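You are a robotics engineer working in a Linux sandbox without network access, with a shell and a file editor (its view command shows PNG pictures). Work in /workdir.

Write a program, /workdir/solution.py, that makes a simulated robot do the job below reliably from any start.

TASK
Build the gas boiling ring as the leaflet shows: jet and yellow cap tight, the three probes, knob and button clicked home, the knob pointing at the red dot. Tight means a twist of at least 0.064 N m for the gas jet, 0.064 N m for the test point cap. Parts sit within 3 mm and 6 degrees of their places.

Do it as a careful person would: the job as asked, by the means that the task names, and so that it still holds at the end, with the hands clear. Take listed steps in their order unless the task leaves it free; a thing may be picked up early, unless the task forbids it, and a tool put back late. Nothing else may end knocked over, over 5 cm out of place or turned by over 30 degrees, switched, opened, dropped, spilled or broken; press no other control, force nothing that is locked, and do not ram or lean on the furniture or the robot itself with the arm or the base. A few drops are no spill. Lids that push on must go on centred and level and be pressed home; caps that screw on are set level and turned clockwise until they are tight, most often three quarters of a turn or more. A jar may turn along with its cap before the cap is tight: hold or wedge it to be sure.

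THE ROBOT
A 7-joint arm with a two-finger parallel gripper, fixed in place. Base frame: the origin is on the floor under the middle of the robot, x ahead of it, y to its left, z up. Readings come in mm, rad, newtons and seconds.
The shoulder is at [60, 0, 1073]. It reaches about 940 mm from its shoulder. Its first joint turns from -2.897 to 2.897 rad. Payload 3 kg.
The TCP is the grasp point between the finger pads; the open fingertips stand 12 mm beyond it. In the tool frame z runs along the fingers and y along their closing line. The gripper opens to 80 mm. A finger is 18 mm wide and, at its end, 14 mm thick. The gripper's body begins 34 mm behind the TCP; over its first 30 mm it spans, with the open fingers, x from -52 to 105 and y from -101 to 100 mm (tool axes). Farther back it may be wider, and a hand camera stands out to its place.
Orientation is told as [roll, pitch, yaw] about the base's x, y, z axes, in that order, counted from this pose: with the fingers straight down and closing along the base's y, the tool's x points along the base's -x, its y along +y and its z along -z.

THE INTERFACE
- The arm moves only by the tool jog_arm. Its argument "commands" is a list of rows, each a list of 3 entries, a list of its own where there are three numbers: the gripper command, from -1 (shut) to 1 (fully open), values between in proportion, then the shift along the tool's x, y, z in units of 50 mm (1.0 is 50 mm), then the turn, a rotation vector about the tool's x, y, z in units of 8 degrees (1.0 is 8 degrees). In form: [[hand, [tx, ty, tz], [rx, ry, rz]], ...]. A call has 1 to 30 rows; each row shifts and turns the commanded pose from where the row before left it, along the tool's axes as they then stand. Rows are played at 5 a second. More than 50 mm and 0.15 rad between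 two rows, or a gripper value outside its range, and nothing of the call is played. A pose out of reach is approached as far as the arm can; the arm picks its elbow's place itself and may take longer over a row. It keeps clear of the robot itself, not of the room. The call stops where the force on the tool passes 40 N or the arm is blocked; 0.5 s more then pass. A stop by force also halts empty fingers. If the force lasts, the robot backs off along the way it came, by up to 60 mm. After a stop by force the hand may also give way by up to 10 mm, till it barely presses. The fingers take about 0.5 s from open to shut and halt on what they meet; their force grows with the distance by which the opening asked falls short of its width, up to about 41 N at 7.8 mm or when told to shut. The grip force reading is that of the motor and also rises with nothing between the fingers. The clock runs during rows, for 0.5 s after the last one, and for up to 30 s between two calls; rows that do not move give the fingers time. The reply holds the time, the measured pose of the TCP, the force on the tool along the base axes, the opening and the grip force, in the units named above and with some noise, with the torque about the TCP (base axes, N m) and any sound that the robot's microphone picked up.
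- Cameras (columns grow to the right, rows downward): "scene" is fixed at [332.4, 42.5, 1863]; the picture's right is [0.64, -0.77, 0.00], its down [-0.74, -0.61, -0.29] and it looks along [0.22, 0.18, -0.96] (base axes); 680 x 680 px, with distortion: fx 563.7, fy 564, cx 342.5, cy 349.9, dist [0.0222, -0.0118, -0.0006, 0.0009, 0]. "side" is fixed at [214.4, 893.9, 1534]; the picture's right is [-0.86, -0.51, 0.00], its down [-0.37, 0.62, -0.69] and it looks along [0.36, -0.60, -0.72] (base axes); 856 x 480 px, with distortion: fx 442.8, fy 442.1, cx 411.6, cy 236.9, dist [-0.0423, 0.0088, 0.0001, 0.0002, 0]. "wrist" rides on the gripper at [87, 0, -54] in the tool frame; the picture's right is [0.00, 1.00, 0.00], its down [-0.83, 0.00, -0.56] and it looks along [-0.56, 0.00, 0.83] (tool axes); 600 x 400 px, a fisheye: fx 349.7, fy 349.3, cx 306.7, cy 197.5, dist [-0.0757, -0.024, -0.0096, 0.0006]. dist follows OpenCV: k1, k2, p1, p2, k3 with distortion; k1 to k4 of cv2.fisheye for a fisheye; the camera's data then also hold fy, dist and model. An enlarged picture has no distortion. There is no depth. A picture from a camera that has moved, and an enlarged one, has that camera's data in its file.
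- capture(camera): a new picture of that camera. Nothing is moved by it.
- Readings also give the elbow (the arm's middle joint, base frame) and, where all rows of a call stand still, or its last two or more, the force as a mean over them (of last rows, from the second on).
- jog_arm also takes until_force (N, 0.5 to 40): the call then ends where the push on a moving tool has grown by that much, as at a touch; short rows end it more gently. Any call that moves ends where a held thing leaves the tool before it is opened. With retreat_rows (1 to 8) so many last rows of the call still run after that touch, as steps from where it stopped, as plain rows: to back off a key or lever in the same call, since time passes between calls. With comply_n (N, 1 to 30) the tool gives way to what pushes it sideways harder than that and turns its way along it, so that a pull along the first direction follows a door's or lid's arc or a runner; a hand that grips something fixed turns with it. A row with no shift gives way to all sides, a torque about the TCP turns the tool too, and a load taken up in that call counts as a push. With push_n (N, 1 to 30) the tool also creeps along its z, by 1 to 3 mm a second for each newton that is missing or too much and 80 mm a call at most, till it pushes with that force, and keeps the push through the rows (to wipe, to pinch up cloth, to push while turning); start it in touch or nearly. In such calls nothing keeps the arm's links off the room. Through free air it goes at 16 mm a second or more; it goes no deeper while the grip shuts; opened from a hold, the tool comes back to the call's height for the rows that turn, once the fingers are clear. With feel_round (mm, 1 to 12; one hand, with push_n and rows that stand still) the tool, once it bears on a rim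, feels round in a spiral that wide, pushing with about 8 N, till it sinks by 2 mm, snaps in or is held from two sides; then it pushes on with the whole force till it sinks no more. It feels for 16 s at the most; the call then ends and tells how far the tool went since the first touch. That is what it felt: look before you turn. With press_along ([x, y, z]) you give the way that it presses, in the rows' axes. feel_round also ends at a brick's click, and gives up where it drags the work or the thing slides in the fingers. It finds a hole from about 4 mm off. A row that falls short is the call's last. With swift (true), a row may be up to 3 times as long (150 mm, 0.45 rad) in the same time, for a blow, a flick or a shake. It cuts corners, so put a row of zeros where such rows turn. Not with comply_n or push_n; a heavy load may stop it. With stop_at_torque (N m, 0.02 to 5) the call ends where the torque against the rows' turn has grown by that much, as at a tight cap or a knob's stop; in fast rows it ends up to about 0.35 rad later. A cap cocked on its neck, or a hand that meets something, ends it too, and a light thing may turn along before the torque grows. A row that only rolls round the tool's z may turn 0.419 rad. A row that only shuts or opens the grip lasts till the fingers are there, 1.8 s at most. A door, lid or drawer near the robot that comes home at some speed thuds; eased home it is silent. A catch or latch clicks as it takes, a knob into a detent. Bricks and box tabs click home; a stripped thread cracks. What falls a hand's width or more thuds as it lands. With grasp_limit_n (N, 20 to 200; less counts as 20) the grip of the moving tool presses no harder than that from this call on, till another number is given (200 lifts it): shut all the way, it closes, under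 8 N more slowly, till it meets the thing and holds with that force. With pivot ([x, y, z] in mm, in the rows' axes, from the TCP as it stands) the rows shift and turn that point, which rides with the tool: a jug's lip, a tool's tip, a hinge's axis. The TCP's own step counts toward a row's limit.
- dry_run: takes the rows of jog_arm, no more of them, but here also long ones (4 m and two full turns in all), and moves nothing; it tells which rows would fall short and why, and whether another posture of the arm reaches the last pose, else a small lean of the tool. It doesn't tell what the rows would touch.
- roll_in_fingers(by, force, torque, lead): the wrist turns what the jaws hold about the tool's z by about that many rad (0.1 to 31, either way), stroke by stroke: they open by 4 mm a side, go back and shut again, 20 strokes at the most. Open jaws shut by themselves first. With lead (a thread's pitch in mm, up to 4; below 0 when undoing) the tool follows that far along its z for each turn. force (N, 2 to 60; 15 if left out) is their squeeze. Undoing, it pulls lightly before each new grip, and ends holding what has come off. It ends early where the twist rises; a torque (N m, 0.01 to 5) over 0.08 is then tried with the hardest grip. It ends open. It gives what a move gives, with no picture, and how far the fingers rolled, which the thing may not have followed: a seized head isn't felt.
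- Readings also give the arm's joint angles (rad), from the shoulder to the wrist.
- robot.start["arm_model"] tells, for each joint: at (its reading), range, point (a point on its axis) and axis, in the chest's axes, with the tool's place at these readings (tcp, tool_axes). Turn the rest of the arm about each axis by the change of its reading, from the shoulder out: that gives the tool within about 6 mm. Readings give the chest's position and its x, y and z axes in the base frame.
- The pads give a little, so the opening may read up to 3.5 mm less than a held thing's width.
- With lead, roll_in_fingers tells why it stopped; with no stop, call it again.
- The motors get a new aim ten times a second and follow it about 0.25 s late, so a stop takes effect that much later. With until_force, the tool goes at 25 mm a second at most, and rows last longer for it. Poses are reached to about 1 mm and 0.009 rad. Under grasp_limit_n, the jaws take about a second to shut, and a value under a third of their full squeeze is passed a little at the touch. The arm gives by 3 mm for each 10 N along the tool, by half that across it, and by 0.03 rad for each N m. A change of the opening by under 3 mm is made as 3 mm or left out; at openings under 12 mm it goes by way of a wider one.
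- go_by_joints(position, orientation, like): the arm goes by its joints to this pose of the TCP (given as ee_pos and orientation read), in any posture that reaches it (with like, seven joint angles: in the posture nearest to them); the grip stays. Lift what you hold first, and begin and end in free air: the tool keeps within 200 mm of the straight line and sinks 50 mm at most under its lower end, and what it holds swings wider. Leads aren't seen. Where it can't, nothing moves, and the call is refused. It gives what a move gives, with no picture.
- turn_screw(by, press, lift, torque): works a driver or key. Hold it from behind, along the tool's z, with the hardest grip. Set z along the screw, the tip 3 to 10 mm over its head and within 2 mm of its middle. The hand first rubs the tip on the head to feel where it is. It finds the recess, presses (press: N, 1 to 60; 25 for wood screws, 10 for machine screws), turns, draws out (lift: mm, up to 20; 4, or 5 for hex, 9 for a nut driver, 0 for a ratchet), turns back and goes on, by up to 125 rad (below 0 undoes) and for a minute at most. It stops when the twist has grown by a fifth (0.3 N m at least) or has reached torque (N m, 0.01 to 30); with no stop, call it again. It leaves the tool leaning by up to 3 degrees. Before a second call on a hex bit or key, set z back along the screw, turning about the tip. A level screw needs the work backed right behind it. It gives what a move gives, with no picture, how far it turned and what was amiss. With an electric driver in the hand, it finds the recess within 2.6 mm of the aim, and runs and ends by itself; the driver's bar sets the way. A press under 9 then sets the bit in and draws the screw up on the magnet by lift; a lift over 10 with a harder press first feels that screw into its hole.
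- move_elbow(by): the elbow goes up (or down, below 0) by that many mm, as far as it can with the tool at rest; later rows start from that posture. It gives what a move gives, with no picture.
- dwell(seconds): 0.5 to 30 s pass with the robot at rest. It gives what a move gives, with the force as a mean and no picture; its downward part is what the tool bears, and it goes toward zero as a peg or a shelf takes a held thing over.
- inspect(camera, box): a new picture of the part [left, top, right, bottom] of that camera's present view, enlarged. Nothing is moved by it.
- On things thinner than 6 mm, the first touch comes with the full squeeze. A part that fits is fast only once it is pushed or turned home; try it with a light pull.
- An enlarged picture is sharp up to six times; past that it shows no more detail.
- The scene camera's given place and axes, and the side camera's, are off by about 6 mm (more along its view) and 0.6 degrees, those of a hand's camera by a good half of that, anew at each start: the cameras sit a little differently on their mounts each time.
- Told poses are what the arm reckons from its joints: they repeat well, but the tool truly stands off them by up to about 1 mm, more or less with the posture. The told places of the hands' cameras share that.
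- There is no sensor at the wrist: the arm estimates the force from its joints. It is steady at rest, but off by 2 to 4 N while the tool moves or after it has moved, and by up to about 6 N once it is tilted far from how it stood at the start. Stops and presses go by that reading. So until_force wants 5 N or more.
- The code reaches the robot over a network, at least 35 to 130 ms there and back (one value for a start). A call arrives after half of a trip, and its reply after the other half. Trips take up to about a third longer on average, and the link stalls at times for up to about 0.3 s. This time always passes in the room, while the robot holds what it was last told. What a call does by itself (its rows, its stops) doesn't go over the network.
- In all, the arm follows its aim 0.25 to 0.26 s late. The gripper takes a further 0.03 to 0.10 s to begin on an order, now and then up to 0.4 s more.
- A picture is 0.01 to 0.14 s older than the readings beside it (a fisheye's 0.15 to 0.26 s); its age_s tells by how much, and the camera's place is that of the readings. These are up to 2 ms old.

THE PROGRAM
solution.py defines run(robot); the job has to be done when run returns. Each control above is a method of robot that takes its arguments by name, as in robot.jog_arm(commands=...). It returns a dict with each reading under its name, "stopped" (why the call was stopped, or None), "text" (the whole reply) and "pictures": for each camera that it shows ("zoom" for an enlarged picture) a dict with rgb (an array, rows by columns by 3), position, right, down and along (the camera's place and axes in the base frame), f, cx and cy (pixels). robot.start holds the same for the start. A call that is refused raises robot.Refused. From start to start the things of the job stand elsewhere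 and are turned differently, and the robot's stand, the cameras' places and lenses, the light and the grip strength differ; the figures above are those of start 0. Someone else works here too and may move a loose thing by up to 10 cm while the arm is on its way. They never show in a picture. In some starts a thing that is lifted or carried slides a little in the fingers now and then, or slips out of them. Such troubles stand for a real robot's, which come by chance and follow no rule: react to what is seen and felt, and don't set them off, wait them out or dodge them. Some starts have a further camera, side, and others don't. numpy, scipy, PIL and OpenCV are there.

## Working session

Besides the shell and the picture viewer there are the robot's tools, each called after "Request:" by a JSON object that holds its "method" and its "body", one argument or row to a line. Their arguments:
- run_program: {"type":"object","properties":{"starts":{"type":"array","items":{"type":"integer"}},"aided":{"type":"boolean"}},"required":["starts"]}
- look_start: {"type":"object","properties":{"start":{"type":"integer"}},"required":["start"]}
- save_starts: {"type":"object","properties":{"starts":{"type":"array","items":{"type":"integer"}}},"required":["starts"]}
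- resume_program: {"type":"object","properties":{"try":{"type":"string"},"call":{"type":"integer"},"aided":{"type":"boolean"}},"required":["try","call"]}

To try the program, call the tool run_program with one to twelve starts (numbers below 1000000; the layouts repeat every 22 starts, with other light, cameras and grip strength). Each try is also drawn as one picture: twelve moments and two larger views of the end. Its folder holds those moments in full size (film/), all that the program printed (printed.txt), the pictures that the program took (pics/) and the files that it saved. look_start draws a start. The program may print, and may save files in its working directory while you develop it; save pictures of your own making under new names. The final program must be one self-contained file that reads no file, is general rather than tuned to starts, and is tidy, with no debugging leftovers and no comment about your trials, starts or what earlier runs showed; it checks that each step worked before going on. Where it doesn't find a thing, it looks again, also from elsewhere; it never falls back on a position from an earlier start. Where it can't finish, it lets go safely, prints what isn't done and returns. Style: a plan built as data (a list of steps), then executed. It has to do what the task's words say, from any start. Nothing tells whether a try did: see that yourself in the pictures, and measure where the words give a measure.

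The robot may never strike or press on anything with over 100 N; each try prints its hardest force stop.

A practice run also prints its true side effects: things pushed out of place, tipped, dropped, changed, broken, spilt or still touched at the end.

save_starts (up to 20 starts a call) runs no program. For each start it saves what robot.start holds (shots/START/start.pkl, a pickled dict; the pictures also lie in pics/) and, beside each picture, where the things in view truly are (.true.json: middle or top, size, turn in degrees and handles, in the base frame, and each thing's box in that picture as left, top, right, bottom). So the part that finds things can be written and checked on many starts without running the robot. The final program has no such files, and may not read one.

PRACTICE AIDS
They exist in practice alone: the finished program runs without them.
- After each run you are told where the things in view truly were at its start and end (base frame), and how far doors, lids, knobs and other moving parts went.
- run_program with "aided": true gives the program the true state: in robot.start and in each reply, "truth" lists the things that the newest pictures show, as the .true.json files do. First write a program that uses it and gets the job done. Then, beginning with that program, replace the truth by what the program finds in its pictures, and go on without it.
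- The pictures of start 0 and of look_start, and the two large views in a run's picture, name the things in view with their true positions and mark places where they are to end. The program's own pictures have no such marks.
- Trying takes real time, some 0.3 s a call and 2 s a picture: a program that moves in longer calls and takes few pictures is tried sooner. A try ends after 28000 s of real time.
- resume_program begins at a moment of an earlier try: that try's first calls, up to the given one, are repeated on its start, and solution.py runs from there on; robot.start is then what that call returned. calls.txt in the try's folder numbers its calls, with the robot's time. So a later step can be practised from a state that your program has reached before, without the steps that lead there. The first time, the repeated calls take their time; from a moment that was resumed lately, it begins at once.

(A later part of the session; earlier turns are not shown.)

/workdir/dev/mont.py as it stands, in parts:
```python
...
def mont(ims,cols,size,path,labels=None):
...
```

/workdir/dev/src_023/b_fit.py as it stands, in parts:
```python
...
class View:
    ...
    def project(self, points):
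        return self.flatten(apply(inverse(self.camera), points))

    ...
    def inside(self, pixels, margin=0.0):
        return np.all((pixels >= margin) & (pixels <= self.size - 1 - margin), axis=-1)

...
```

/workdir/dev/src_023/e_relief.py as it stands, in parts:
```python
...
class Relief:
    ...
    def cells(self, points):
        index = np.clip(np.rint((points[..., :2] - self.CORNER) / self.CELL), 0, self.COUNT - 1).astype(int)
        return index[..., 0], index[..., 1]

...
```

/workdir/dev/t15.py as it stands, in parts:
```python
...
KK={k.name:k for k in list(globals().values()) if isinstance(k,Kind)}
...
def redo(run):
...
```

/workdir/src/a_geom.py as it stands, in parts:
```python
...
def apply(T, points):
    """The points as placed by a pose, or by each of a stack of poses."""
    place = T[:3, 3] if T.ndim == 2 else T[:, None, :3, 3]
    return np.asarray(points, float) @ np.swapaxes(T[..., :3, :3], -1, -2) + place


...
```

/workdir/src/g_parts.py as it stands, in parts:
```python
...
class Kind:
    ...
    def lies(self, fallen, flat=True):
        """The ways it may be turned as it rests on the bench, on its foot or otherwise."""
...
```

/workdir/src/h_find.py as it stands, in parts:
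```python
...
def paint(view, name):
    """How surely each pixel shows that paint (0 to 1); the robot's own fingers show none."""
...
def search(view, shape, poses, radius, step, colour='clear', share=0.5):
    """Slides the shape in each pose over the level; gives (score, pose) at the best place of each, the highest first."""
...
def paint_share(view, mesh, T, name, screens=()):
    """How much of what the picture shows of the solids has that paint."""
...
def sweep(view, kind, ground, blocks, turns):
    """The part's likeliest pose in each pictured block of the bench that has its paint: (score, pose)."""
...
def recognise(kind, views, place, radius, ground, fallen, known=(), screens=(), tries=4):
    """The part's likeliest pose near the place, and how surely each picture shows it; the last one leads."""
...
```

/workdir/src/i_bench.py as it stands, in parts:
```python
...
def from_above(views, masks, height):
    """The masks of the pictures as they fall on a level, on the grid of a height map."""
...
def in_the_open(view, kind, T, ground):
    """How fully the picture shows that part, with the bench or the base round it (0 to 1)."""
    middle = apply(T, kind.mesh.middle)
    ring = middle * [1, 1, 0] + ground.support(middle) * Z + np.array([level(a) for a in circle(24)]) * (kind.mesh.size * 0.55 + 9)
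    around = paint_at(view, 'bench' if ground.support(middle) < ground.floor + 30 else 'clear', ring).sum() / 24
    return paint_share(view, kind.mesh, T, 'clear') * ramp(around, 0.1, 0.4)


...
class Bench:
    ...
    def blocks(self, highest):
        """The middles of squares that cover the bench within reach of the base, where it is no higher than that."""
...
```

View /workdir/v/b.png

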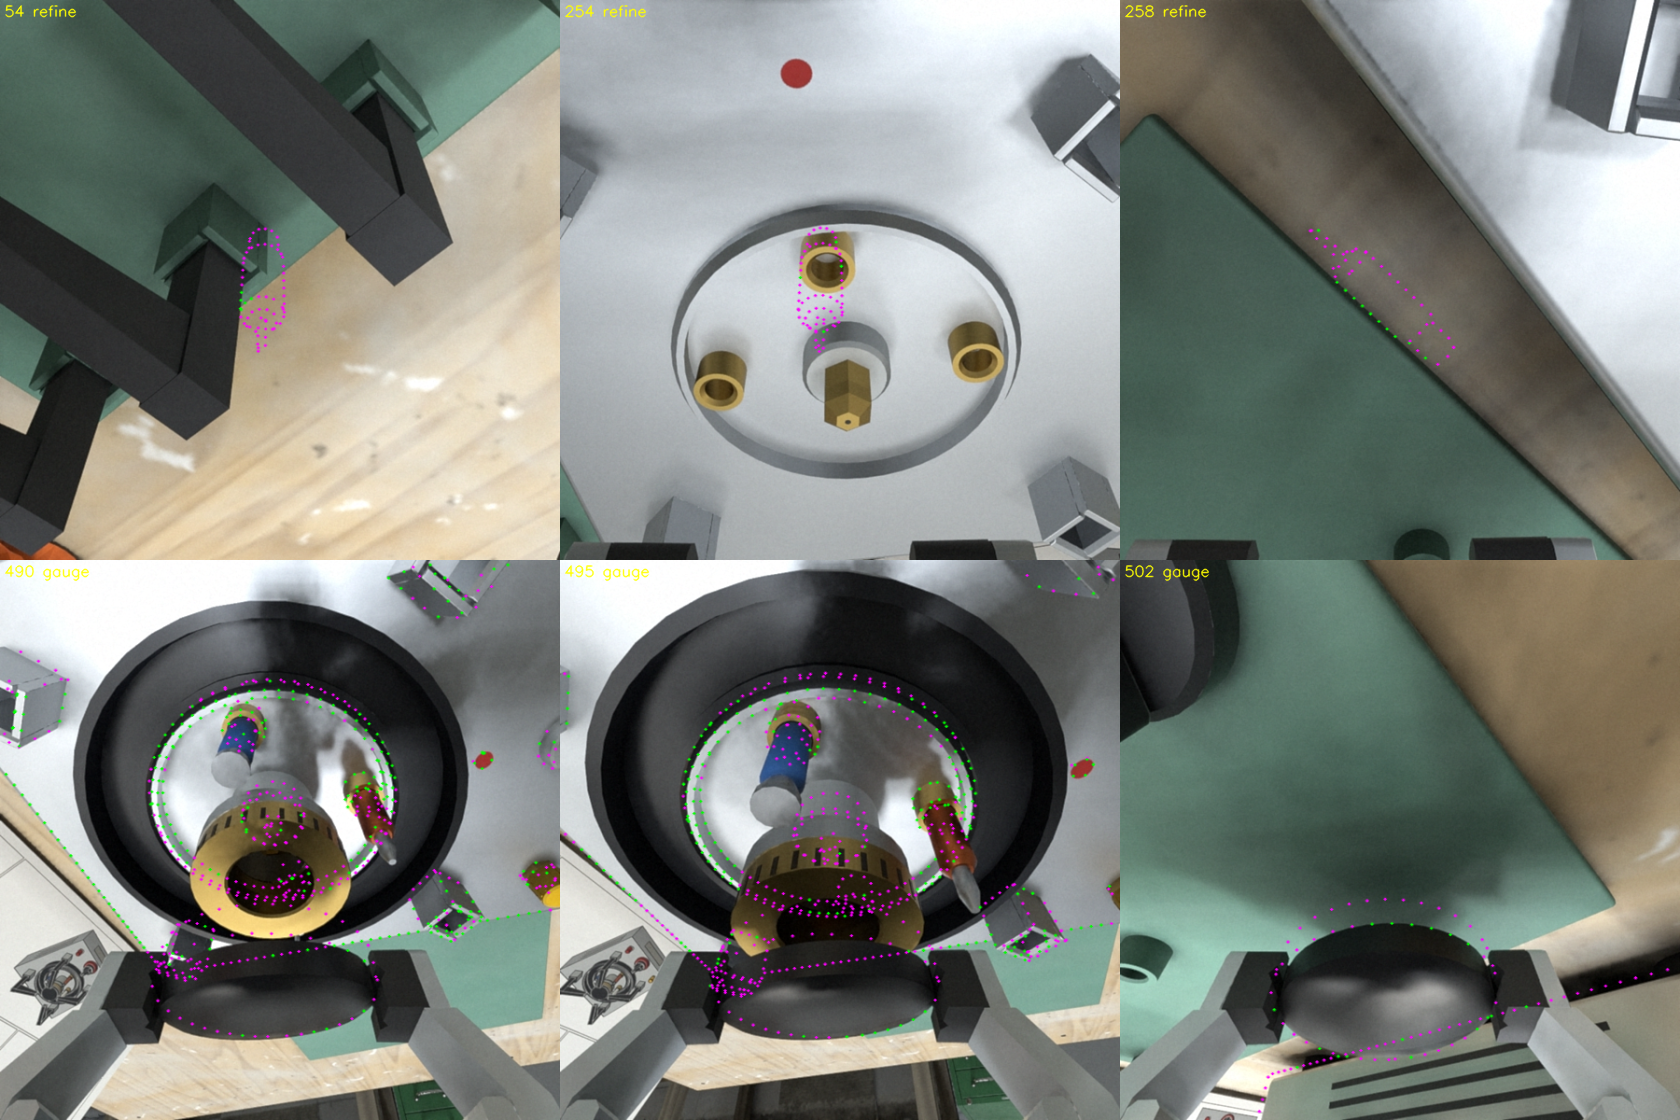

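View /workdir/v/a.png

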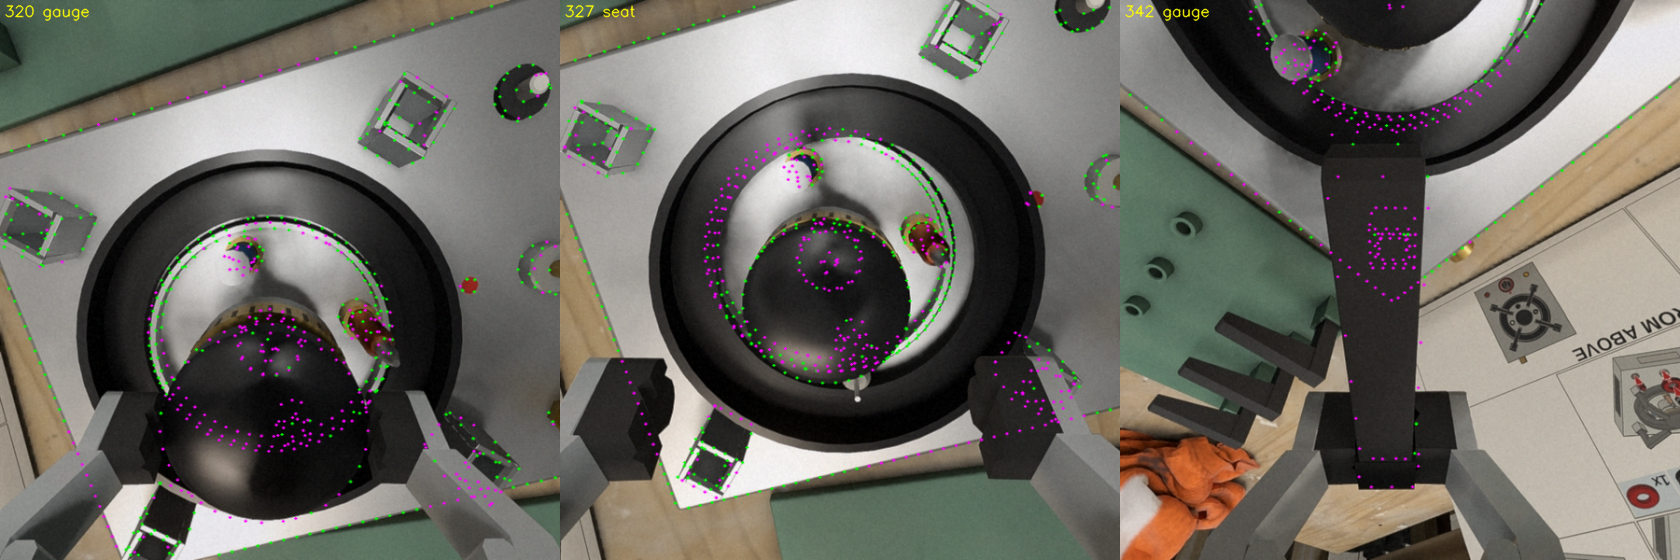

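```bash
cd /workdir && cat runs/024_*/trace.txt | grep "refine.*True" | sed -E 's/^\[[0-9]+\] +refine //; s/ True / | /; s/ at .*//' | sort | awk -F'|' '{a[$1]=a[$1] $2} END{for(k in a) print k, substr(a[k],1,60)}'; cat > dev/t18.py <<'E'
from t15 import *
ims=[];labels=[]
for run in sys.argv[2:]:
    F,V,T,TR=redo(run); b=F.bench; kind=KK[sys.argv[1]]; t=[t for t in TR if t['name']==kind.name][0]
    place=np.r_[t['centre'][:2],748.]
    for v in T:
        p=v.project(place+25*Z)
        if not v.inside(p,15): continue
        P,s=recognise(kind,[v],place,12,b.ground,(False,),tries=2)
        m=sorted([(round(float(sc),3),round(float(np.linalg.norm(apply(Q,kind.mesh.middle)-t['centre'])))) for sc,Q in sweep(v,kind,b.ground,b.blocks(30),kind.lies(False)[:1])])[::-1]
        print(run[-7:],v.number,f'{s[0]:.2f} share {paint_share(v,kind.stub,P,kind.paint):.2f} open {in_the_open(v,kind,P,b.ground):.2f}',m[:7],[x for x in m if x[1]<8])
        A=np.array([[3,0,150-3*p[0]],[0,3,150-3*p[1]]]); ims+=[cv2.warpAffine(x,A,(300,300),flags=cv2.INTER_CUBIC) for x in (v.rgb,np.uint8(paint(v,kind.paint)*255))]; labels+=[run[-7:],'']
mont(ims,8,220,'v/a.png',labels)
E
python dev/t18.py igniter runs/024_start8 runs/024_start19 runs/024_start2 runs/023_start5
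```

```text
knob bezel   0.51 0.52 0.56 0.56 0.57 0.57 0.58 0.59 0.61 0.62
burner body   0.49 0.55 0.55 0.56 0.57 0.57 0.63 0.63 0.63 0.67
spill ring   0.51 0.51 0.52 0.52 0.52 0.52 0.53 0.55 0.55 0.56 0.56 0.57
spark button   0.56 0.57 0.57 0.60 0.62 0.62 0.63 0.64 0.66
igniter   0.16 0.46 0.46 0.49 0.49 0.50 0.51 0.52 0.54 0.54 0.55 0.55
pan rest   0.44 0.49 0.49 0.50 0.51 0.51 0.51 0.51 0.52 0.52 0.53 0.53
gas knob   0.42 0.45 0.45 0.45 0.48 0.49 0.51 0.53
flame ring   0.56 0.57 0.57 0.59 0.60 0.61 0.63 0.63 0.63 0.64
gas jet   0.47 0.47 0.54 0.56 0.57 0.57 0.58 0.58 0.59 0.59 0.60 0.62
burner cap   0.18 0.20 0.21 0.29 0.34 0.53 0.60 0.61 0.63 0.66 0.71
thermocouple   0.45 0.52 0.53 0.54 0.54 0.54 0.55 0.57 0.57 0.58 0.58 0.58
test point cap   0.50 0.50 0.54 0.60 0.64 0.64 0.67 0.67
pilot burner   0.53 0.54 0.56 0.57 0.58 0.59 0.59 0.64
_start8 29 0.26 share 0.90 open 0.97 [(0.312, 157), (0.309, 134), (0.302, 138), (0.3, 191), (0.298, 222), (0.297, 376), (0.291, 320)] [(0.25, 1)]
_start8 31 0.23 share 0.86 open 0.97 [(0.376, 130), (0.286, 147), (0.285, 287), (0.271, 191), (0.264, 143), (0.262, 445), (0.261, 196)] [(0.207, 3), (0.116, 5)]
_start8 33 0.25 share 0.88 open 0.97 [(0.248, 209), (0.248, 3), (0.241, 148), (0.239, 67), (0.219, 256), (0.21, 322), (0.206, 285)] [(0.248, 3)]
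start19 22 0.28 share 0.90 open 0.97 [(0.349, 2), (0.296, 55), (0.28, 329), (0.248, 284), (0.237, 216), (0.236, 233), (0.22, 346)] [(0.349, 2)]
start19 24 0.33 share 0.94 open 0.97 [(0.397, 186), (0.369, 2), (0.279, 127), (0.276, 195), (0.266, 57), (0.248, 177), (0.244, 154)] [(0.369, 2)]
start19 26 0.34 share 0.96 open 0.97 [(0.368, 62), (0.356, 2), (0.225, 388), (0.217, 253), (0.209, 249), (0.194, 278), (0.186, 287)] [(0.356, 2)]
_start2 27 0.34 share 0.85 open 0.97 [(0.388, 1), (0.368, 1), (0.249, 222), (0.246, 165), (0.221, 54), (0.219, 157), (0.205, 209)] [(0.388, 1), (0.368, 1)]
_start2 29 0.35 share 0.96 open 0.97 [(0.457, 1), (0.452, 1), (0.219, 245), (0.208, 54), (0.202, 163), (0.19, 220), (0.19, 157)] [(0.457, 1), (0.452, 1)]
_start2 32 0.26 share 0.83 open 0.97 [(0.282, 205), (0.275, 1), (0.267, 1), (0.258, 174), (0.255, 160), (0.247, 74), (0.245, 67)] [(0.275, 1), (0.267, 1)]
_start5 21 0.29 share 0.87 open 0.97 [(0.338, 1), (0.308, 365), (0.299, 59), (0.296, 362), (0.28, 188), (0.277, 321), (0.267, 270)] [(0.338, 1)]
_start5 23 0.24 share 0.80 open 0.97 [(0.321, 229), (0.3, 221), (0.271, 182), (0.254, 293), (0.248, 315), (0.242, 170), (0.242, 169)] [(0.215, 1)]
_start5 25 0.27 share 0.79 open 0.97 [(0.331, 65), (0.279, 1), (0.252, 247), (0.248, 227), (0.246, 186), (0.205, 257), (0.178, 250)] [(0.279, 1)]
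```

View /workdir/v/a.png

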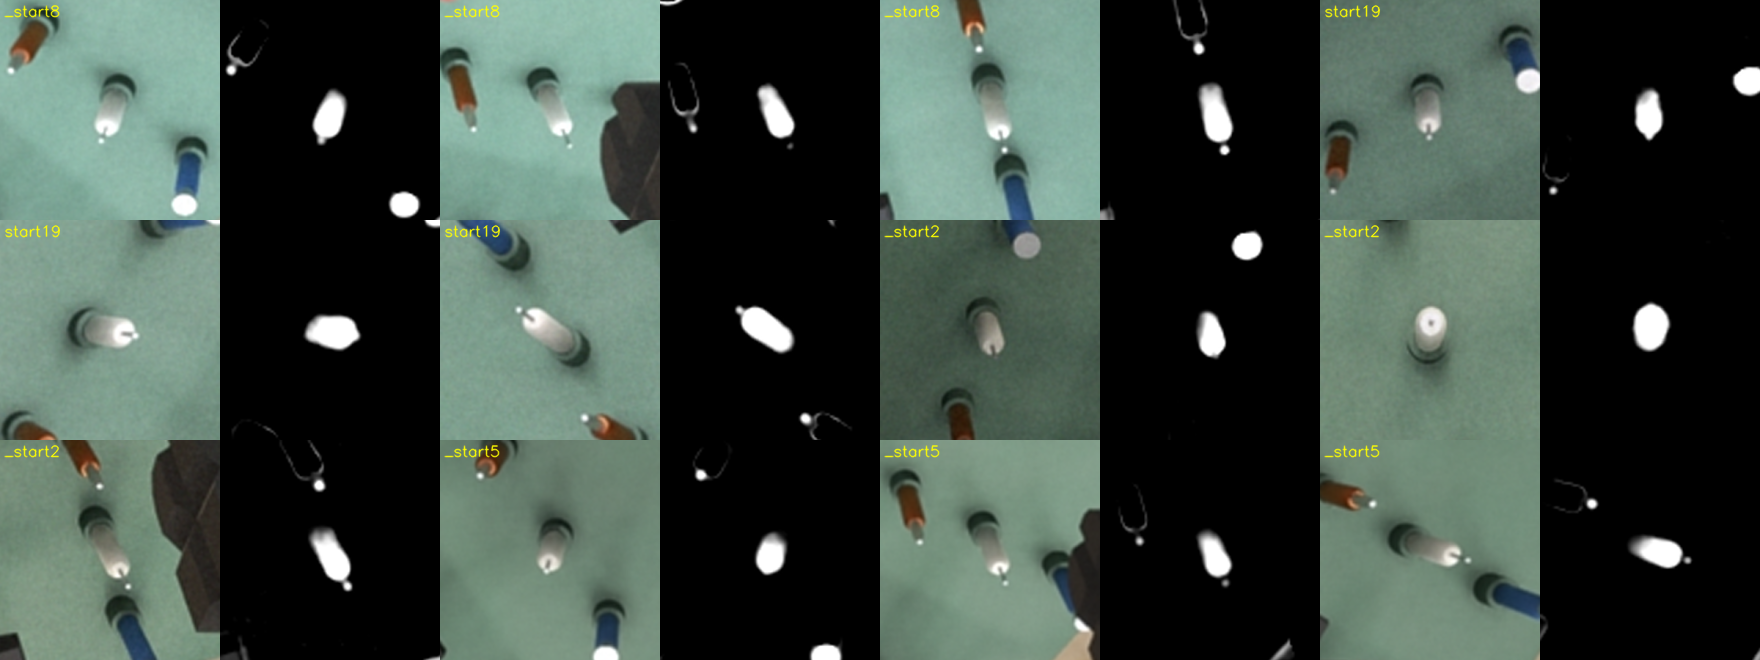

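```bash
cd /workdir && grep -H "refine burner cap" runs/024_*/trace.txt | cut -c1-160
```

```text
runs/024_start19/trace.txt:[321]   refine burner cap True 0.34 at [500.  417.1 748.2] tilt 6 err [-2.   4.1 -7.8] truetilt 0
runs/024_start19/trace.txt:[324]   refine burner cap True 0.21 at [500.7 414.3 755.1] tilt 7 err [-1.3  1.3 -0.9] truetilt 0
runs/024_start2/trace.txt:[303]   refine burner cap True 0.71 at [603.8 -61.4 753.1] tilt 20 err [-1.2 -0.4  0.1] truetilt 22
runs/024_start2/trace.txt:[306]   refine burner cap True 0.60 at [603.8 -61.3 753.7] tilt 22 err [-1.2 -0.3  0.7] truetilt 22
runs/024_start4/trace.txt:[280]   refine burner cap True 0.63 at [462.  396.3 756.8] tilt 0 err [-1.   0.3  0.8] truetilt 0
runs/024_start4/trace.txt:[283]   refine burner cap True 0.66 at [462.  396.3 756.9] tilt 0 err [-1.   0.3  0.9] truetilt 0
runs/024_start8/trace.txt:[475]   refine burner cap True 0.29 at [118.3 598.7 748.5] tilt 4 err [-5.7  1.7 -7.5] truetilt 0
runs/024_start8/trace.txt:[478]   refine burner cap True 0.20 at [121.8 598.  751.7] tilt 16 err [-2.2  1.  -4.3] truetilt 0
runs/024_start8/trace.txt:[481]   refine burner cap True 0.18 at [118.6 595.9 752.6] tilt 14 err [-5.4 -1.1 -3.4] truetilt 0
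runs/024_start8/trace.txt:[513]   refine burner cap True 0.61 at [141.2 757.2 756. ] tilt 0 err [-0.8  0.2 -0. ] truetilt 0
runs/024_start8/trace.txt:[516]   refine burner cap True 0.53 at [141.9 756.8 756.8] tilt 0 err [-0.1 -0.2  0.8] truetilt 0
```

```bash
cd /workdir && cat > dev/ground.py <<'E'
from t15 import *
ims=[]
for run in sys.argv[1:]:
    F,V,T,TR=redo(run); b=F.bench; c=b.place(0,0); i,j=b.ground.cells(c)
    num=sum(from_above(T,[v.rgb.astype(np.float32)*paint(v,'clear')[...,None] for v in T],748)); den=sum(from_above(T,[paint(v,'clear') for v in T],748))
    im=np.uint8(np.clip(num/(den[...,None]+1e-3),0,255)); m=np.uint8(np.abs(b.ground.heights-b.ground.floor-8)<1)
    im[(m>0)&(cv2.erode(m,np.ones((3,3)))==0)]=(255,0,255)
    m=np.uint8(b.ground.heights>b.ground.floor+20); im[(m>0)&(cv2.erode(m,np.ones((3,3)))==0)]=(0,0,255)
    r=b.place(1,0)-c; a=b.place(0,1)-c
    g=c+np.arange(-700,700,1.5)[None,:,None]*r+np.arange(330,-370,-1.5)[:,None,None]*a
    ims.append(im[b.ground.cells(g)])
while len(ims)%2: ims.append(ims[0]*0)
cv2.imwrite('v/a.png',np.vstack([np.hstack(ims[i:i+2]) for i in range(0,len(ims),2)])[...,::-1])
E
python dev/ground.py runs/024_start8 runs/024_start19 runs/024_start2 runs/024_start4
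```

```text
(no output)
```

View /workdir/v/a.png

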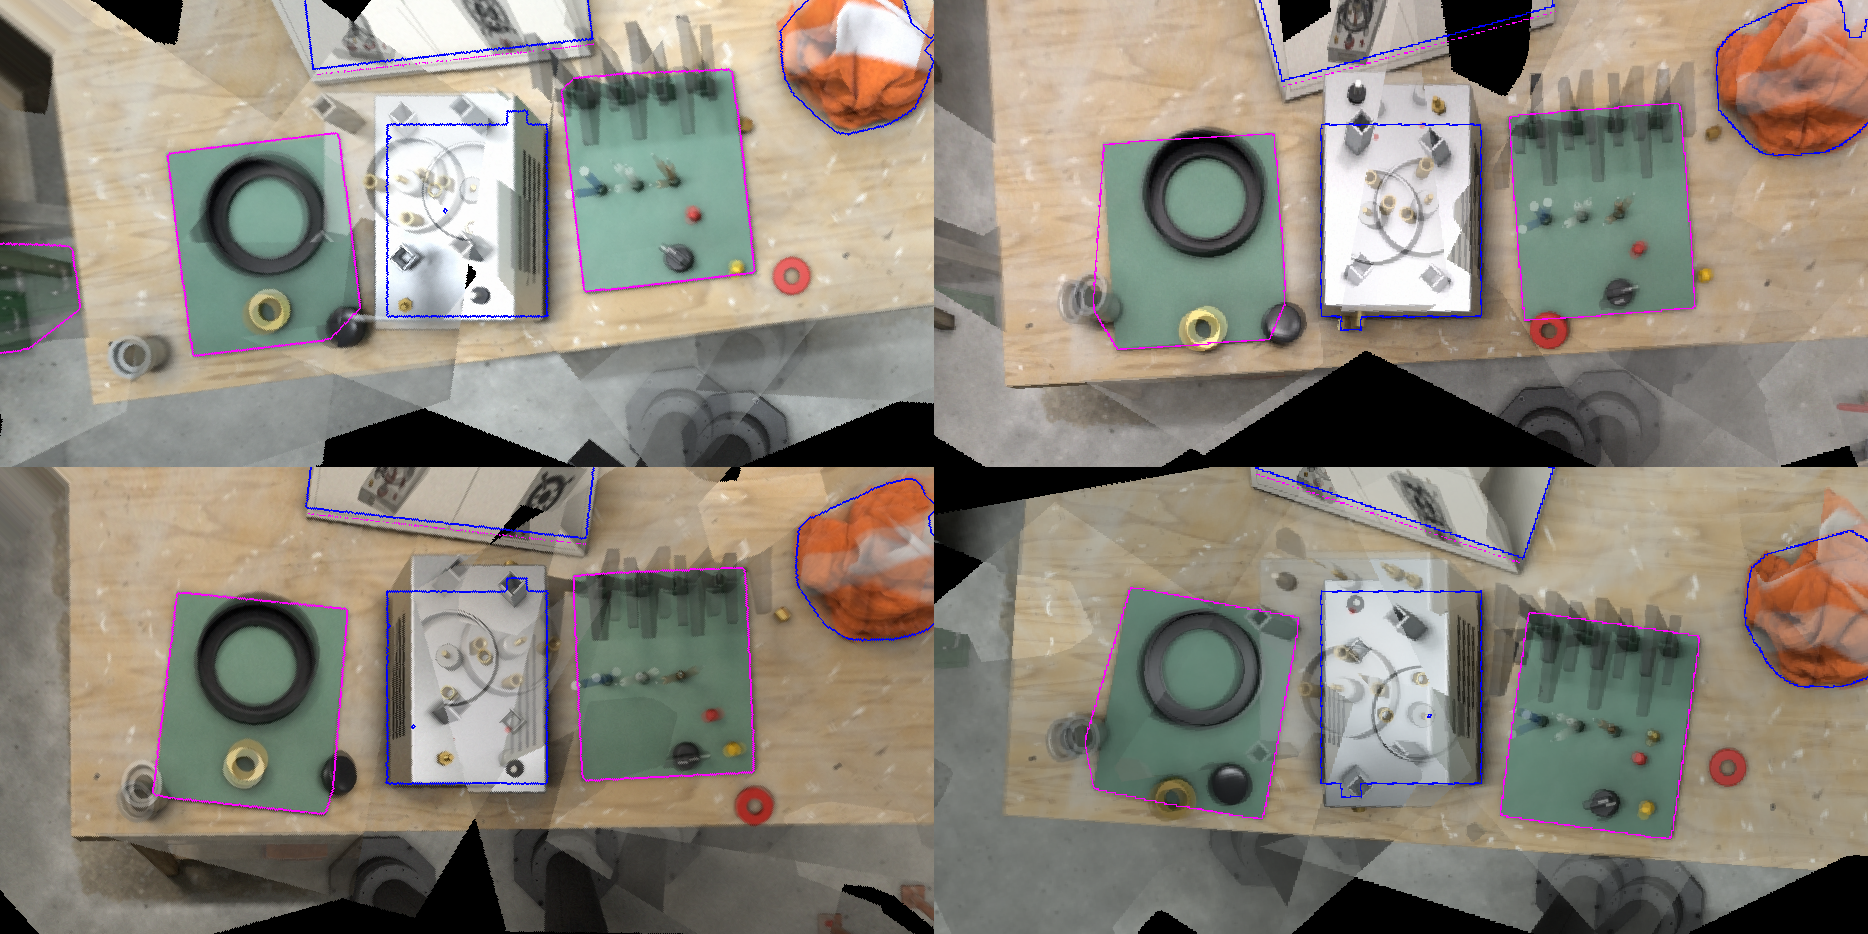

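```bash
cd /workdir && cat > dev/gauges.py <<'E'
import sys,re,glob,numpy as np
for d in sorted(glob.glob(f'runs/{sys.argv[1]}_*')):
    L=open(d+'/trace.txt').read().split('\n')
    for i,l in enumerate(L):
        if ' gauge ' in l:
            B=re.findall(r'\[([^\]]*)\]',l); v=[np.array(b.split(),float) for b in B[1:]]
            m=re.search(r'tilt (\d+) err.*truetilt (\d+)',l); sc=re.search(r'(-?\d\.\d\d) (-?\d\.\d\d) n',l)
            name=next((re.search('STEP (.*) (True|False)',x)[1] for x in L[i:] if 'STEP' in x),'?')
            bad=(len(v)>3 and np.linalg.norm(v[3])>3) or (m and abs(int(m[1])-int(m[2]))>3) or (np.linalg.norm(v[0])>2.5 and 'spill' not in name) or float(sc[2])<0.25
            if bad: print(d[-7:],name,re.sub(r' at \[[^\]]*\]','',l))
E
python dev/gauges.py 024
```

```text
start19 thermocouple [181]   gauge [-2.5  0.4  0.2] [-0.1 -4.3 -0.5] 0.28 0.42 n10 tilt 4 err [-0.5  0.1  0. ] truetilt 1
start19 thermocouple [186]   gauge [-0.1  0.  -0.1] [ 0. -0.  0.] 0.43 0.43 n10 tilt 0 err [-1.1  1.   0.5] truetilt 4
start19 burner cap [333]   gauge [ 2.  -0.1 -2.7] [0.4 7.  0.1] 0.16 0.37 n10 tilt 7 err [-0.9 -1.8  2. ] truetilt 7
_start8 burner cap [490]   gauge [ 1.7  0.2 -2.7] [ 0.1  5.7 -0.2] 0.11 0.22 n50 tilt 6 err [ 2.9 -6.1  0.4] truetilt 14
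_start8 burner cap [495]   gauge [0.1 0.1 0. ] [ 0.  -0.   0.1] 0.18 0.20 n50 tilt 0 err [ 2.5 -6.4  0. ] truetilt 8
_start8 burner cap [502]   gauge [-2.4 -0.3 -1. ] [ 1.8 -9.2  3.1] 0.05 0.23 n50 tilt 9 err [ 0.1 -5.9  0.7] truetilt 4
_start8 burner cap [525]   gauge [-0.2 -0.3  6.3] [ 0.1 -1.  -0.3] 0.16 0.55 n10 tilt 1 err [-0.3  0.6 -0.3] truetilt 0
```

```bash
cd /workdir && wc -l src/*.py && cat src/a_geom.py src/b_fit.py
```

```text
  218 src/a_geom.py
  158 src/b_fit.py
   50 src/c_shapes.py
  121 src/d_arm.py
   64 src/e_relief.py
   48 src/f_eyes.py
  145 src/g_parts.py
  181 src/h_find.py
  229 src/i_bench.py
  200 src/j_hand.py
  172 src/k_scout.py
  284 src/l_job.py
 1870 total
"""Builds the gas boiling ring as its leaflet shows."""
import contextlib
import functools
import itertools
from dataclasses import dataclass

import cv2
import numpy as np
from scipy import ndimage, optimize
from scipy.spatial.transform import Rotation

# ---------------------------------------------------------------- poses (4 x 4, mm)

X, Y, Z = np.eye(3)


def unit(v):
    v = np.asarray(v, float)
    return v / (np.linalg.norm(v, axis=-1, keepdims=True) + 1e-12)


def pose(place=(0, 0, 0), turn=(0, 0, 0)):
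    """A pose from a place and a rotation vector or matrix."""
    T = np.eye(4)
    turn = np.asarray(turn, float)
    T[:3, :3] = turn if turn.ndim == 2 else cv2.Rodrigues(turn)[0]
    T[:3, 3] = place
    return T


def spin(axis, angle):
    return pose(turn=np.asarray(axis, float) * angle)


def inverse(T):
    return pose(-T[:3, :3].T @ T[:3, 3], T[:3, :3].T)


def apply(T, points):
    """The points as placed by a pose, or by each of a stack of poses."""
    place = T[:3, 3] if T.ndim == 2 else T[:, None, :3, 3]
    return np.asarray(points, float) @ np.swapaxes(T[..., :3, :3], -1, -2) + place


def shifted(T, by):
    return pose(by) @ T


def raised(T, by):
    return shifted(T, by * Z)


def dot(a, b):
    return np.sum(a * b, axis=-1)


def ramp(value, low, high):
    """0 at low, 1 at high, in proportion between them."""
    return np.clip((value - low) / (high - low), 0, 1)


def circle(count):
    return 2 * np.pi * np.arange(count) / count


def rotvec(T):
    return Rotation.from_matrix(T[:3, :3]).as_rotvec()


def angle_between(a, b):
    return float(np.arccos(np.clip(unit(a) @ unit(b), -1, 1)))


def wrapped(angle, period=2 * np.pi):
    return (angle + period / 2) % period - period / 2


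def heading(v):
    return float(np.arctan2(v[1], v[0]))


def level(angle):
    return np.array([np.cos(angle), np.sin(angle), 0.0])


def swing(a, b):
    """The shortest turn that takes direction a to direction b."""
    axis = np.cross(a, b)
    if np.linalg.norm(axis) < 1e-9:
        axis = np.cross(a, X if abs(unit(a)[0]) < 0.9 else Y)
    return spin(unit(axis), angle_between(a, b))


# ---------------------------------------------------------------- solids and their visible edges

def lathe(profile, sides=32, at=None):
    """A solid of revolution from (radius, height) corners that run anticlockwise."""
    angles = circle(sides)
    corners, rings = [], []
    for r, z in profile:
        count = sides if r > 0 else 1
        rings.append([len(corners) + i % count for i in range(sides)])
        corners += [(r * np.cos(a), r * np.sin(a), z) for a in angles[:count]]
    faces = []
    for low, high in zip(rings, rings[1:] + rings[:1]):
        for i in range(sides):
            j = (i + 1) % sides
            face = list(dict.fromkeys([low[i], low[j], high[j], high[i]]))
            if len(face) > 2:
                faces.append(face)
    return apply(np.eye(4) if at is None else at, corners), faces


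def peg(radius, low, high, bevel=0.0, sides=32, at=None):
    top = [(radius, high - bevel), (radius - bevel, high)] if bevel else [(radius, high)]
    return lathe([(0, low), (radius, low), *top, (0, high)], sides, at)


def prism(outline, low, high, at=None, top=None):
    """A convex anticlockwise outline drawn out along z, to another at the top if one is given."""
    n = len(outline)
    corners = [(x, y, low) for x, y in outline] + [(x, y, high) for x, y in top or outline]
    faces = [list(range(n))[::-1], list(range(n, 2 * n))]
    faces += [[i, (i + 1) % n, n + (i + 1) % n, n + i] for i in range(n)]
    return apply(np.eye(4) if at is None else at, corners), faces


def oblong(xs, ys):
    return [(xs[0], ys[0]), (xs[1], ys[0]), (xs[1], ys[1]), (xs[0], ys[1])]


def block(xs, ys, zs, at=None):
    return prism(oblong(xs, ys), *zs, at)


class Mesh:
    """Closed solids, with the edges that a camera can see of them."""

    def __init__(self, *solids):
        triangles, normals, edges, first = [], [], {}, 0
        for corners, faces in solids:
            for face in faces:
                a, b, c = corners[face[:3]]
                normals.append(unit(np.cross(b - a, c - a)))
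                face = [first + i for i in face]
                triangles += [(face[0], i, j, len(normals) - 1) for i, j in zip(face[1:], face[2:])]
                for i, j in zip(face, face[1:] + face[:1]):
                    edges.setdefault((min(i, j), max(i, j)), []).append(len(normals) - 1)
            first += len(corners)
        self.corners = np.vstack([corners for corners, _ in solids])
        normals, triangles = np.array(normals), np.array(triangles)
        self.triangles, self.facing = triangles[:, :3], normals[triangles[:, 3]]
        sides = normals[np.array(list(edges.values()))]
        bend = np.sum(sides[:, 0] * sides[:, 1], axis=1)
        bent = bend < 0.9999
        self.edges, self.sides, self.sharp = np.array(list(edges))[bent], sides[bent], bend[bent] < 0.87
        low, high = self.corners.min(axis=0), self.corners.max(axis=0)
        self.middle, self.size = (low + high) / 2, float(np.max(high - low))

    @functools.cache
    def skin(self, spacing):
        """Points strewn evenly over the faces, and the faces' normals there."""
        a, b, c = np.swapaxes(self.corners[self.triangles], 0, 1)
        ends = np.cumsum(np.linalg.norm(np.cross(b - a, c - a), axis=1) / 2)
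        which = np.searchsorted(ends, np.arange(0, ends[-1], spacing ** 2))
        u, v = (np.arange(len(which))[:, None] * [0.7548777, 0.5698403] % 1).T[:, :, None]
        u, v = np.where(u + v > 1, 1 - u, u), np.where(u + v > 1, 1 - v, v)
        return a[which] + u * (b - a)[which] + v * (c - a)[which], self.facing[which]

    @functools.cache
    def core(self, count):
        """So many points just under the faces."""
        points, normals = self.skin(self.size / 40)
        return (points - normals)[np.linspace(0, len(points) - 1, count).astype(int)]

    @functools.cache
    def cloud(self, spacing):
        """Points on the faces and all along the edges."""
        a, b = self.corners[self.edges[:, 0]], self.corners[self.edges[:, 1]]
        counts = np.ceil(np.linalg.norm(b - a, axis=1) / spacing).astype(int)
        along = [np.linspace(p, q, n + 1)[1:-1] for p, q, n in zip(a, b, counts)]
        return np.vstack([self.corners, self.skin(spacing)[0], *along])

    def hides(self, eye, points):
        """Which of the points lie behind the solids, seen from the eye."""
        corners = self.corners[self.triangles] - eye
        front = np.sum(corners[:, 0] * self.facing, axis=1) < -1e-6
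        corners, facing, rays = corners[front], self.facing[front], points - eye
        hidden = np.zeros(len(points), bool)
        if not len(points) or not len(corners):
            return hidden
        walls = np.cross(corners, np.roll(corners, -1, axis=1)).astype(np.float32)
        i, j = np.nonzero((rays.astype(np.float32) @ walls[:, 0].T <= 0)
                          & (rays.astype(np.float32) @ walls[:, 1].T <= 0))
        keep = np.sum(rays[i] * walls[j, 2], axis=1) <= 0
        i, j = i[keep], j[keep]
        share = np.sum(corners[j, 0] * facing[j], axis=1) / (np.sum(rays[i] * facing[j], axis=1) - 1e-12)
        hidden[i[(share > 0) & ((1 - share) * np.linalg.norm(rays[i], axis=1) > 0.4)]] = True
        return hidden

    def outline(self, eye, spacing):
        """Points on the visible edges: the edge's two corners, the share along it, and if it is a rim."""
        a, b = self.corners[self.edges[:, 0]], self.corners[self.edges[:, 1]]
        front = np.einsum('eij,ej->ei', self.sides, eye - a) > 0
        rim = front[:, 0] != front[:, 1]
        shown = np.nonzero(rim | (self.sharp & front.any(axis=1)))[0]
        lengths = np.linalg.norm(np.cross(b - a, unit(eye - a))[shown], axis=1)
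        ends = np.cumsum(lengths)
        marks = np.arange(spacing / 2, ends[-1], spacing)
        which = np.searchsorted(ends, marks)
        share = 1 - (ends[which] - marks) / lengths[which]
        which = shown[which]
        seen = ~self.hides(eye, a[which] + share[:, None] * (b - a)[which])
        return self.edges[which[seen]], share[seen], rim[which[seen]]

    def along(self, edges, share):
        a, b = self.corners[edges[:, 0]], self.corners[edges[:, 1]]
        return a + share[:, None] * (b - a), unit(b - a)


# ---------------------------------------------------------------- pictures and edge fitting

VIVID = ('red', 'yellow', 'brass', 'copper', 'blue')


class View:
    """An undistorted picture with the camera's told pose, and the colour cast of its light."""

    def __init__(self, picture, mount=None, cast=(0, 0), tool=None, opening=None):
        self.rgb = np.ascontiguousarray(picture['rgb'])
        self.f, self.middle = picture['f'], np.array([picture['cx'], picture['cy']])
        axes = np.array([picture['right'], picture['down'], picture['along']], float).T
        self.told = pose(picture['position'], Rotation.from_matrix(axes).as_matrix())
        self.camera = self.told if mount is None else self.told @ mount
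        self.cast, self.tool, self.opening = cast, tool, opening
        self.size = np.array(self.rgb.shape[1::-1])
        self.kept = {}

    @property
    def eye(self):
        return self.camera[:3, 3]

    def flatten(self, points):
        return points[..., :2] / np.maximum(points[..., 2:], 1e-3) * self.f + self.middle

    def project(self, points):
        return self.flatten(apply(inverse(self.camera), points))

    def rays(self, pixels):
        flat = (np.asarray(pixels, float) - self.middle) / self.f
        return unit(np.concatenate([flat, np.ones_like(flat[..., :1])], axis=-1)) @ self.camera[:3, :3].T

    def on_plane(self, pixels, height):
        rays = self.rays(pixels)
        return self.eye + rays * (height - self.eye[2]) / np.minimum(rays[..., 2:], -1e-3)

    def scale(self, point):
        """Pixels to a mm at that point."""
        return self.f / max(apply(inverse(self.camera), point)[2], 1.0)

    def inside(self, pixels, margin=0.0):
        return np.all((pixels >= margin) & (pixels <= self.size - 1 - margin), axis=-1)

    def cover(self, mesh, T):
        """The pixels that the solids cover."""
        mask = np.zeros(self.rgb.shape[:2], np.uint8)
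        for triangle in np.rint(self.project(apply(T, mesh.corners))).clip(-9999, 9999).astype(np.int32)[mesh.triangles]:
            cv2.fillConvexPoly(mask, triangle, 1)
        return cv2.dilate(mask, np.ones((7, 7), np.uint8)) > 0

    def smooth(self, sigma, colour=None):
        """The picture blurred, with a like contrast in dark and light parts; a vivid paint is a layer of its own."""
        sigma = round(2 ** (round(2 * np.log2(sigma)) / 2), 2)
        key = sigma, colour if colour in VIVID else None
        if key not in self.kept and key[1]:
            self.kept[key] = np.dstack([self.smooth(sigma), 70 * cv2.GaussianBlur(paint(self, colour), (0, 0), sigma)])
        elif key not in self.kept:
            self.kept[key] = 20 * np.sqrt(cv2.GaussianBlur(self.rgb.astype(np.float32), (0, 0), sigma) + 8)

    def grain(self, sigma, colour):
        """Where the picture has edges and which way they face, as vectors at twice their angle."""
        key = 'grain', round(2 * np.log2(max(sigma, 0.7))), colour if colour in VIVID else None
        if key not in self.kept:
            sigma = 2 ** (key[1] / 2)
            tones = self.smooth(max(0.5 * sigma, 0.7), colour)
            dx, dy = (cv2.Sobel(tones, -1, *order) * max(0.5 * sigma, 1.2) / 3 for order in ((1, 0), (0, 1)))
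            power = dot(dx, dx) + dot(dy, dy)
            facing = np.dstack([dot(dx, dx) - dot(dy, dy), 2 * dot(dx, dy)]) / (power + 250)[..., None]
            self.kept[key] = cv2.GaussianBlur(facing, (0, 0), sigma)

    def sample(self, pixels, sigma=1.0, colour=None):
        grid = pixels.astype(np.float32).reshape(len(pixels), -1, 2)
        out = cv2.remap(self.smooth(sigma, colour), grid, None, cv2.INTER_LINEAR, borderMode=cv2.BORDER_REPLICATE)
        return out.reshape(*pixels.shape[:-1], -1)


class Trace:
    """A mesh's visible edges in one view, each with the picture's edges that cross its normal."""

    def __init__(self, view, mesh, T, reach, count, screens=(), colour=None):
        self.view, self.colour = view, colour
        eye = apply(inverse(T), view.eye)
        corners = view.project(apply(T, mesh.corners))
        low, high = np.clip(corners.min(0), 0, view.size), np.clip(corners.max(0), 0, view.size)
        focus = view.eye + view.rays((low + high) / 2) * np.linalg.norm(eye - mesh.corners.mean(0))
        self.scale = view.scale(focus)
        spacing = max(5 * np.linalg.norm(high - low) / count, 2.0) / self.scale
        edges, share, rim = mesh.outline(eye, spacing)
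        points, tangents = mesh.along(edges, share)
        world = apply(T, points)
        pixels = view.project(world)
        keep = view.inside(pixels, 4) & (apply(inverse(view.camera), world)[:, 2] > 10)
        for screen, S in screens:
            keep[keep] = ~screen.hides(apply(inverse(S), view.eye), apply(inverse(S), world[keep]))
        self.shown = keep.mean() if len(keep) else 0.0
        self.edges, self.share, self.rim = edges[keep], share[keep], rim[keep]
        self.points, self.pixels = points[keep], pixels[keep]
        way = unit(view.project(apply(T, self.points + 0.1 * tangents[keep])) - self.pixels)
        self.normals = way[:, ::-1] * [1, -1]
        self._search(way, reach * self.scale)

    def _search(self, way, reach):
        step = max(reach / 14, 0.7)
        half = int(max(reach / step, 4)) + 2
        if not len(way):
            self.offsets = self.strength = np.zeros((0, 2 * half - 3))
            return
        across = np.arange(-half, half + 1) * step
        sigma = max(0.9 * step, 1.0)
        grid = (self.pixels[:, None, None] + across[None, :, None, None] * self.normals[:, None, None]
                + np.array([-2.0, 0, 2.0])[None, None, :, None] * sigma * way[:, None, None])
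        tones = self.view.sample(grid, sigma, self.colour)
        slope = np.linalg.norm((tones[:, 2:] - tones[:, :-2]).mean(axis=2), axis=-1) / (2 * step)
        drift = np.linalg.norm(tones[:, 2:-2, 2] - tones[:, 2:-2, 0], axis=-1) / (4 * sigma)
        a, b, c = slope[:, :-2], slope[:, 1:-1], slope[:, 2:]
        contrast = np.maximum(b - 1.2 * drift, 0) * np.hypot(sigma, 1.2) * 1.45
        peak = (b > a) & (b >= c) & (contrast > 3.5)
        self.offsets = across[2:-2] + step * 0.5 * (a - c) / np.minimum(a - 2 * b + c, -1e-6)
        self.strength = np.where(peak, contrast / (contrast + 12), 0)

    def match(self, seen, tolerance):
        """The misses (mm) of the points, given in camera axes, and the weight of each."""
        moved = self.slide(seen)
        miss = moved[:, None] - self.offsets / self.scale
        worth = self.strength / (1 + (miss / tolerance) ** 2)
        best = np.argmax(worth, axis=1)[:, None]
        miss = np.take_along_axis(miss, best, 1)[:, 0]
        return miss, np.take_along_axis(self.strength, best, 1)[:, 0] / (1 + (miss / tolerance) ** 2) ** 2

    def support(self, seen, tolerance):
        """How well the picture's edges bear out the points (0 to 1)."""
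        weights = self.match(seen, max(tolerance, 1 / self.scale))[1]
        return float(weights.sum() / (len(weights) + 5))

    def slide(self, seen):
        return np.sum((self.view.flatten(seen) - self.pixels) * self.normals, axis=1) / self.scale


def adjust(traces, seen, values, spread, reach, centre=0.0, rounds=5):
    """Robust least squares: seen(values) gives each trace's points in its camera's axes."""
    values, spread = np.array(values, float), np.array(spread, float)
    nudges = np.diag(np.minimum(spread * 1e-2, 1e-3))
    now = seen(values)
    moved = np.concatenate([t.slide(p) for t, p in zip(traces, now)])
    slopes = np.array([(np.concatenate([t.slide(p) for t, p in zip(traces, seen(values + d))]) - moved) / d.sum()
                       for d in nudges]).T
    for tolerance in reach * np.geomspace(0.7, 0.25, rounds):
        pairs = [t.match(p, max(tolerance, 0.6 / t.scale)) for t, p in zip(traces, now)]
        miss, weight = (np.concatenate(part) for part in zip(*pairs))
        weight = weight / (reach * 0.8) ** 2
        normal = slopes.T @ (slopes * weight[:, None]) + np.diag(spread ** -2)
        values -= np.linalg.solve(normal, slopes.T @ (miss * weight) + (values - centre) / spread ** 2)
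        now = seen(values)
    return values
```

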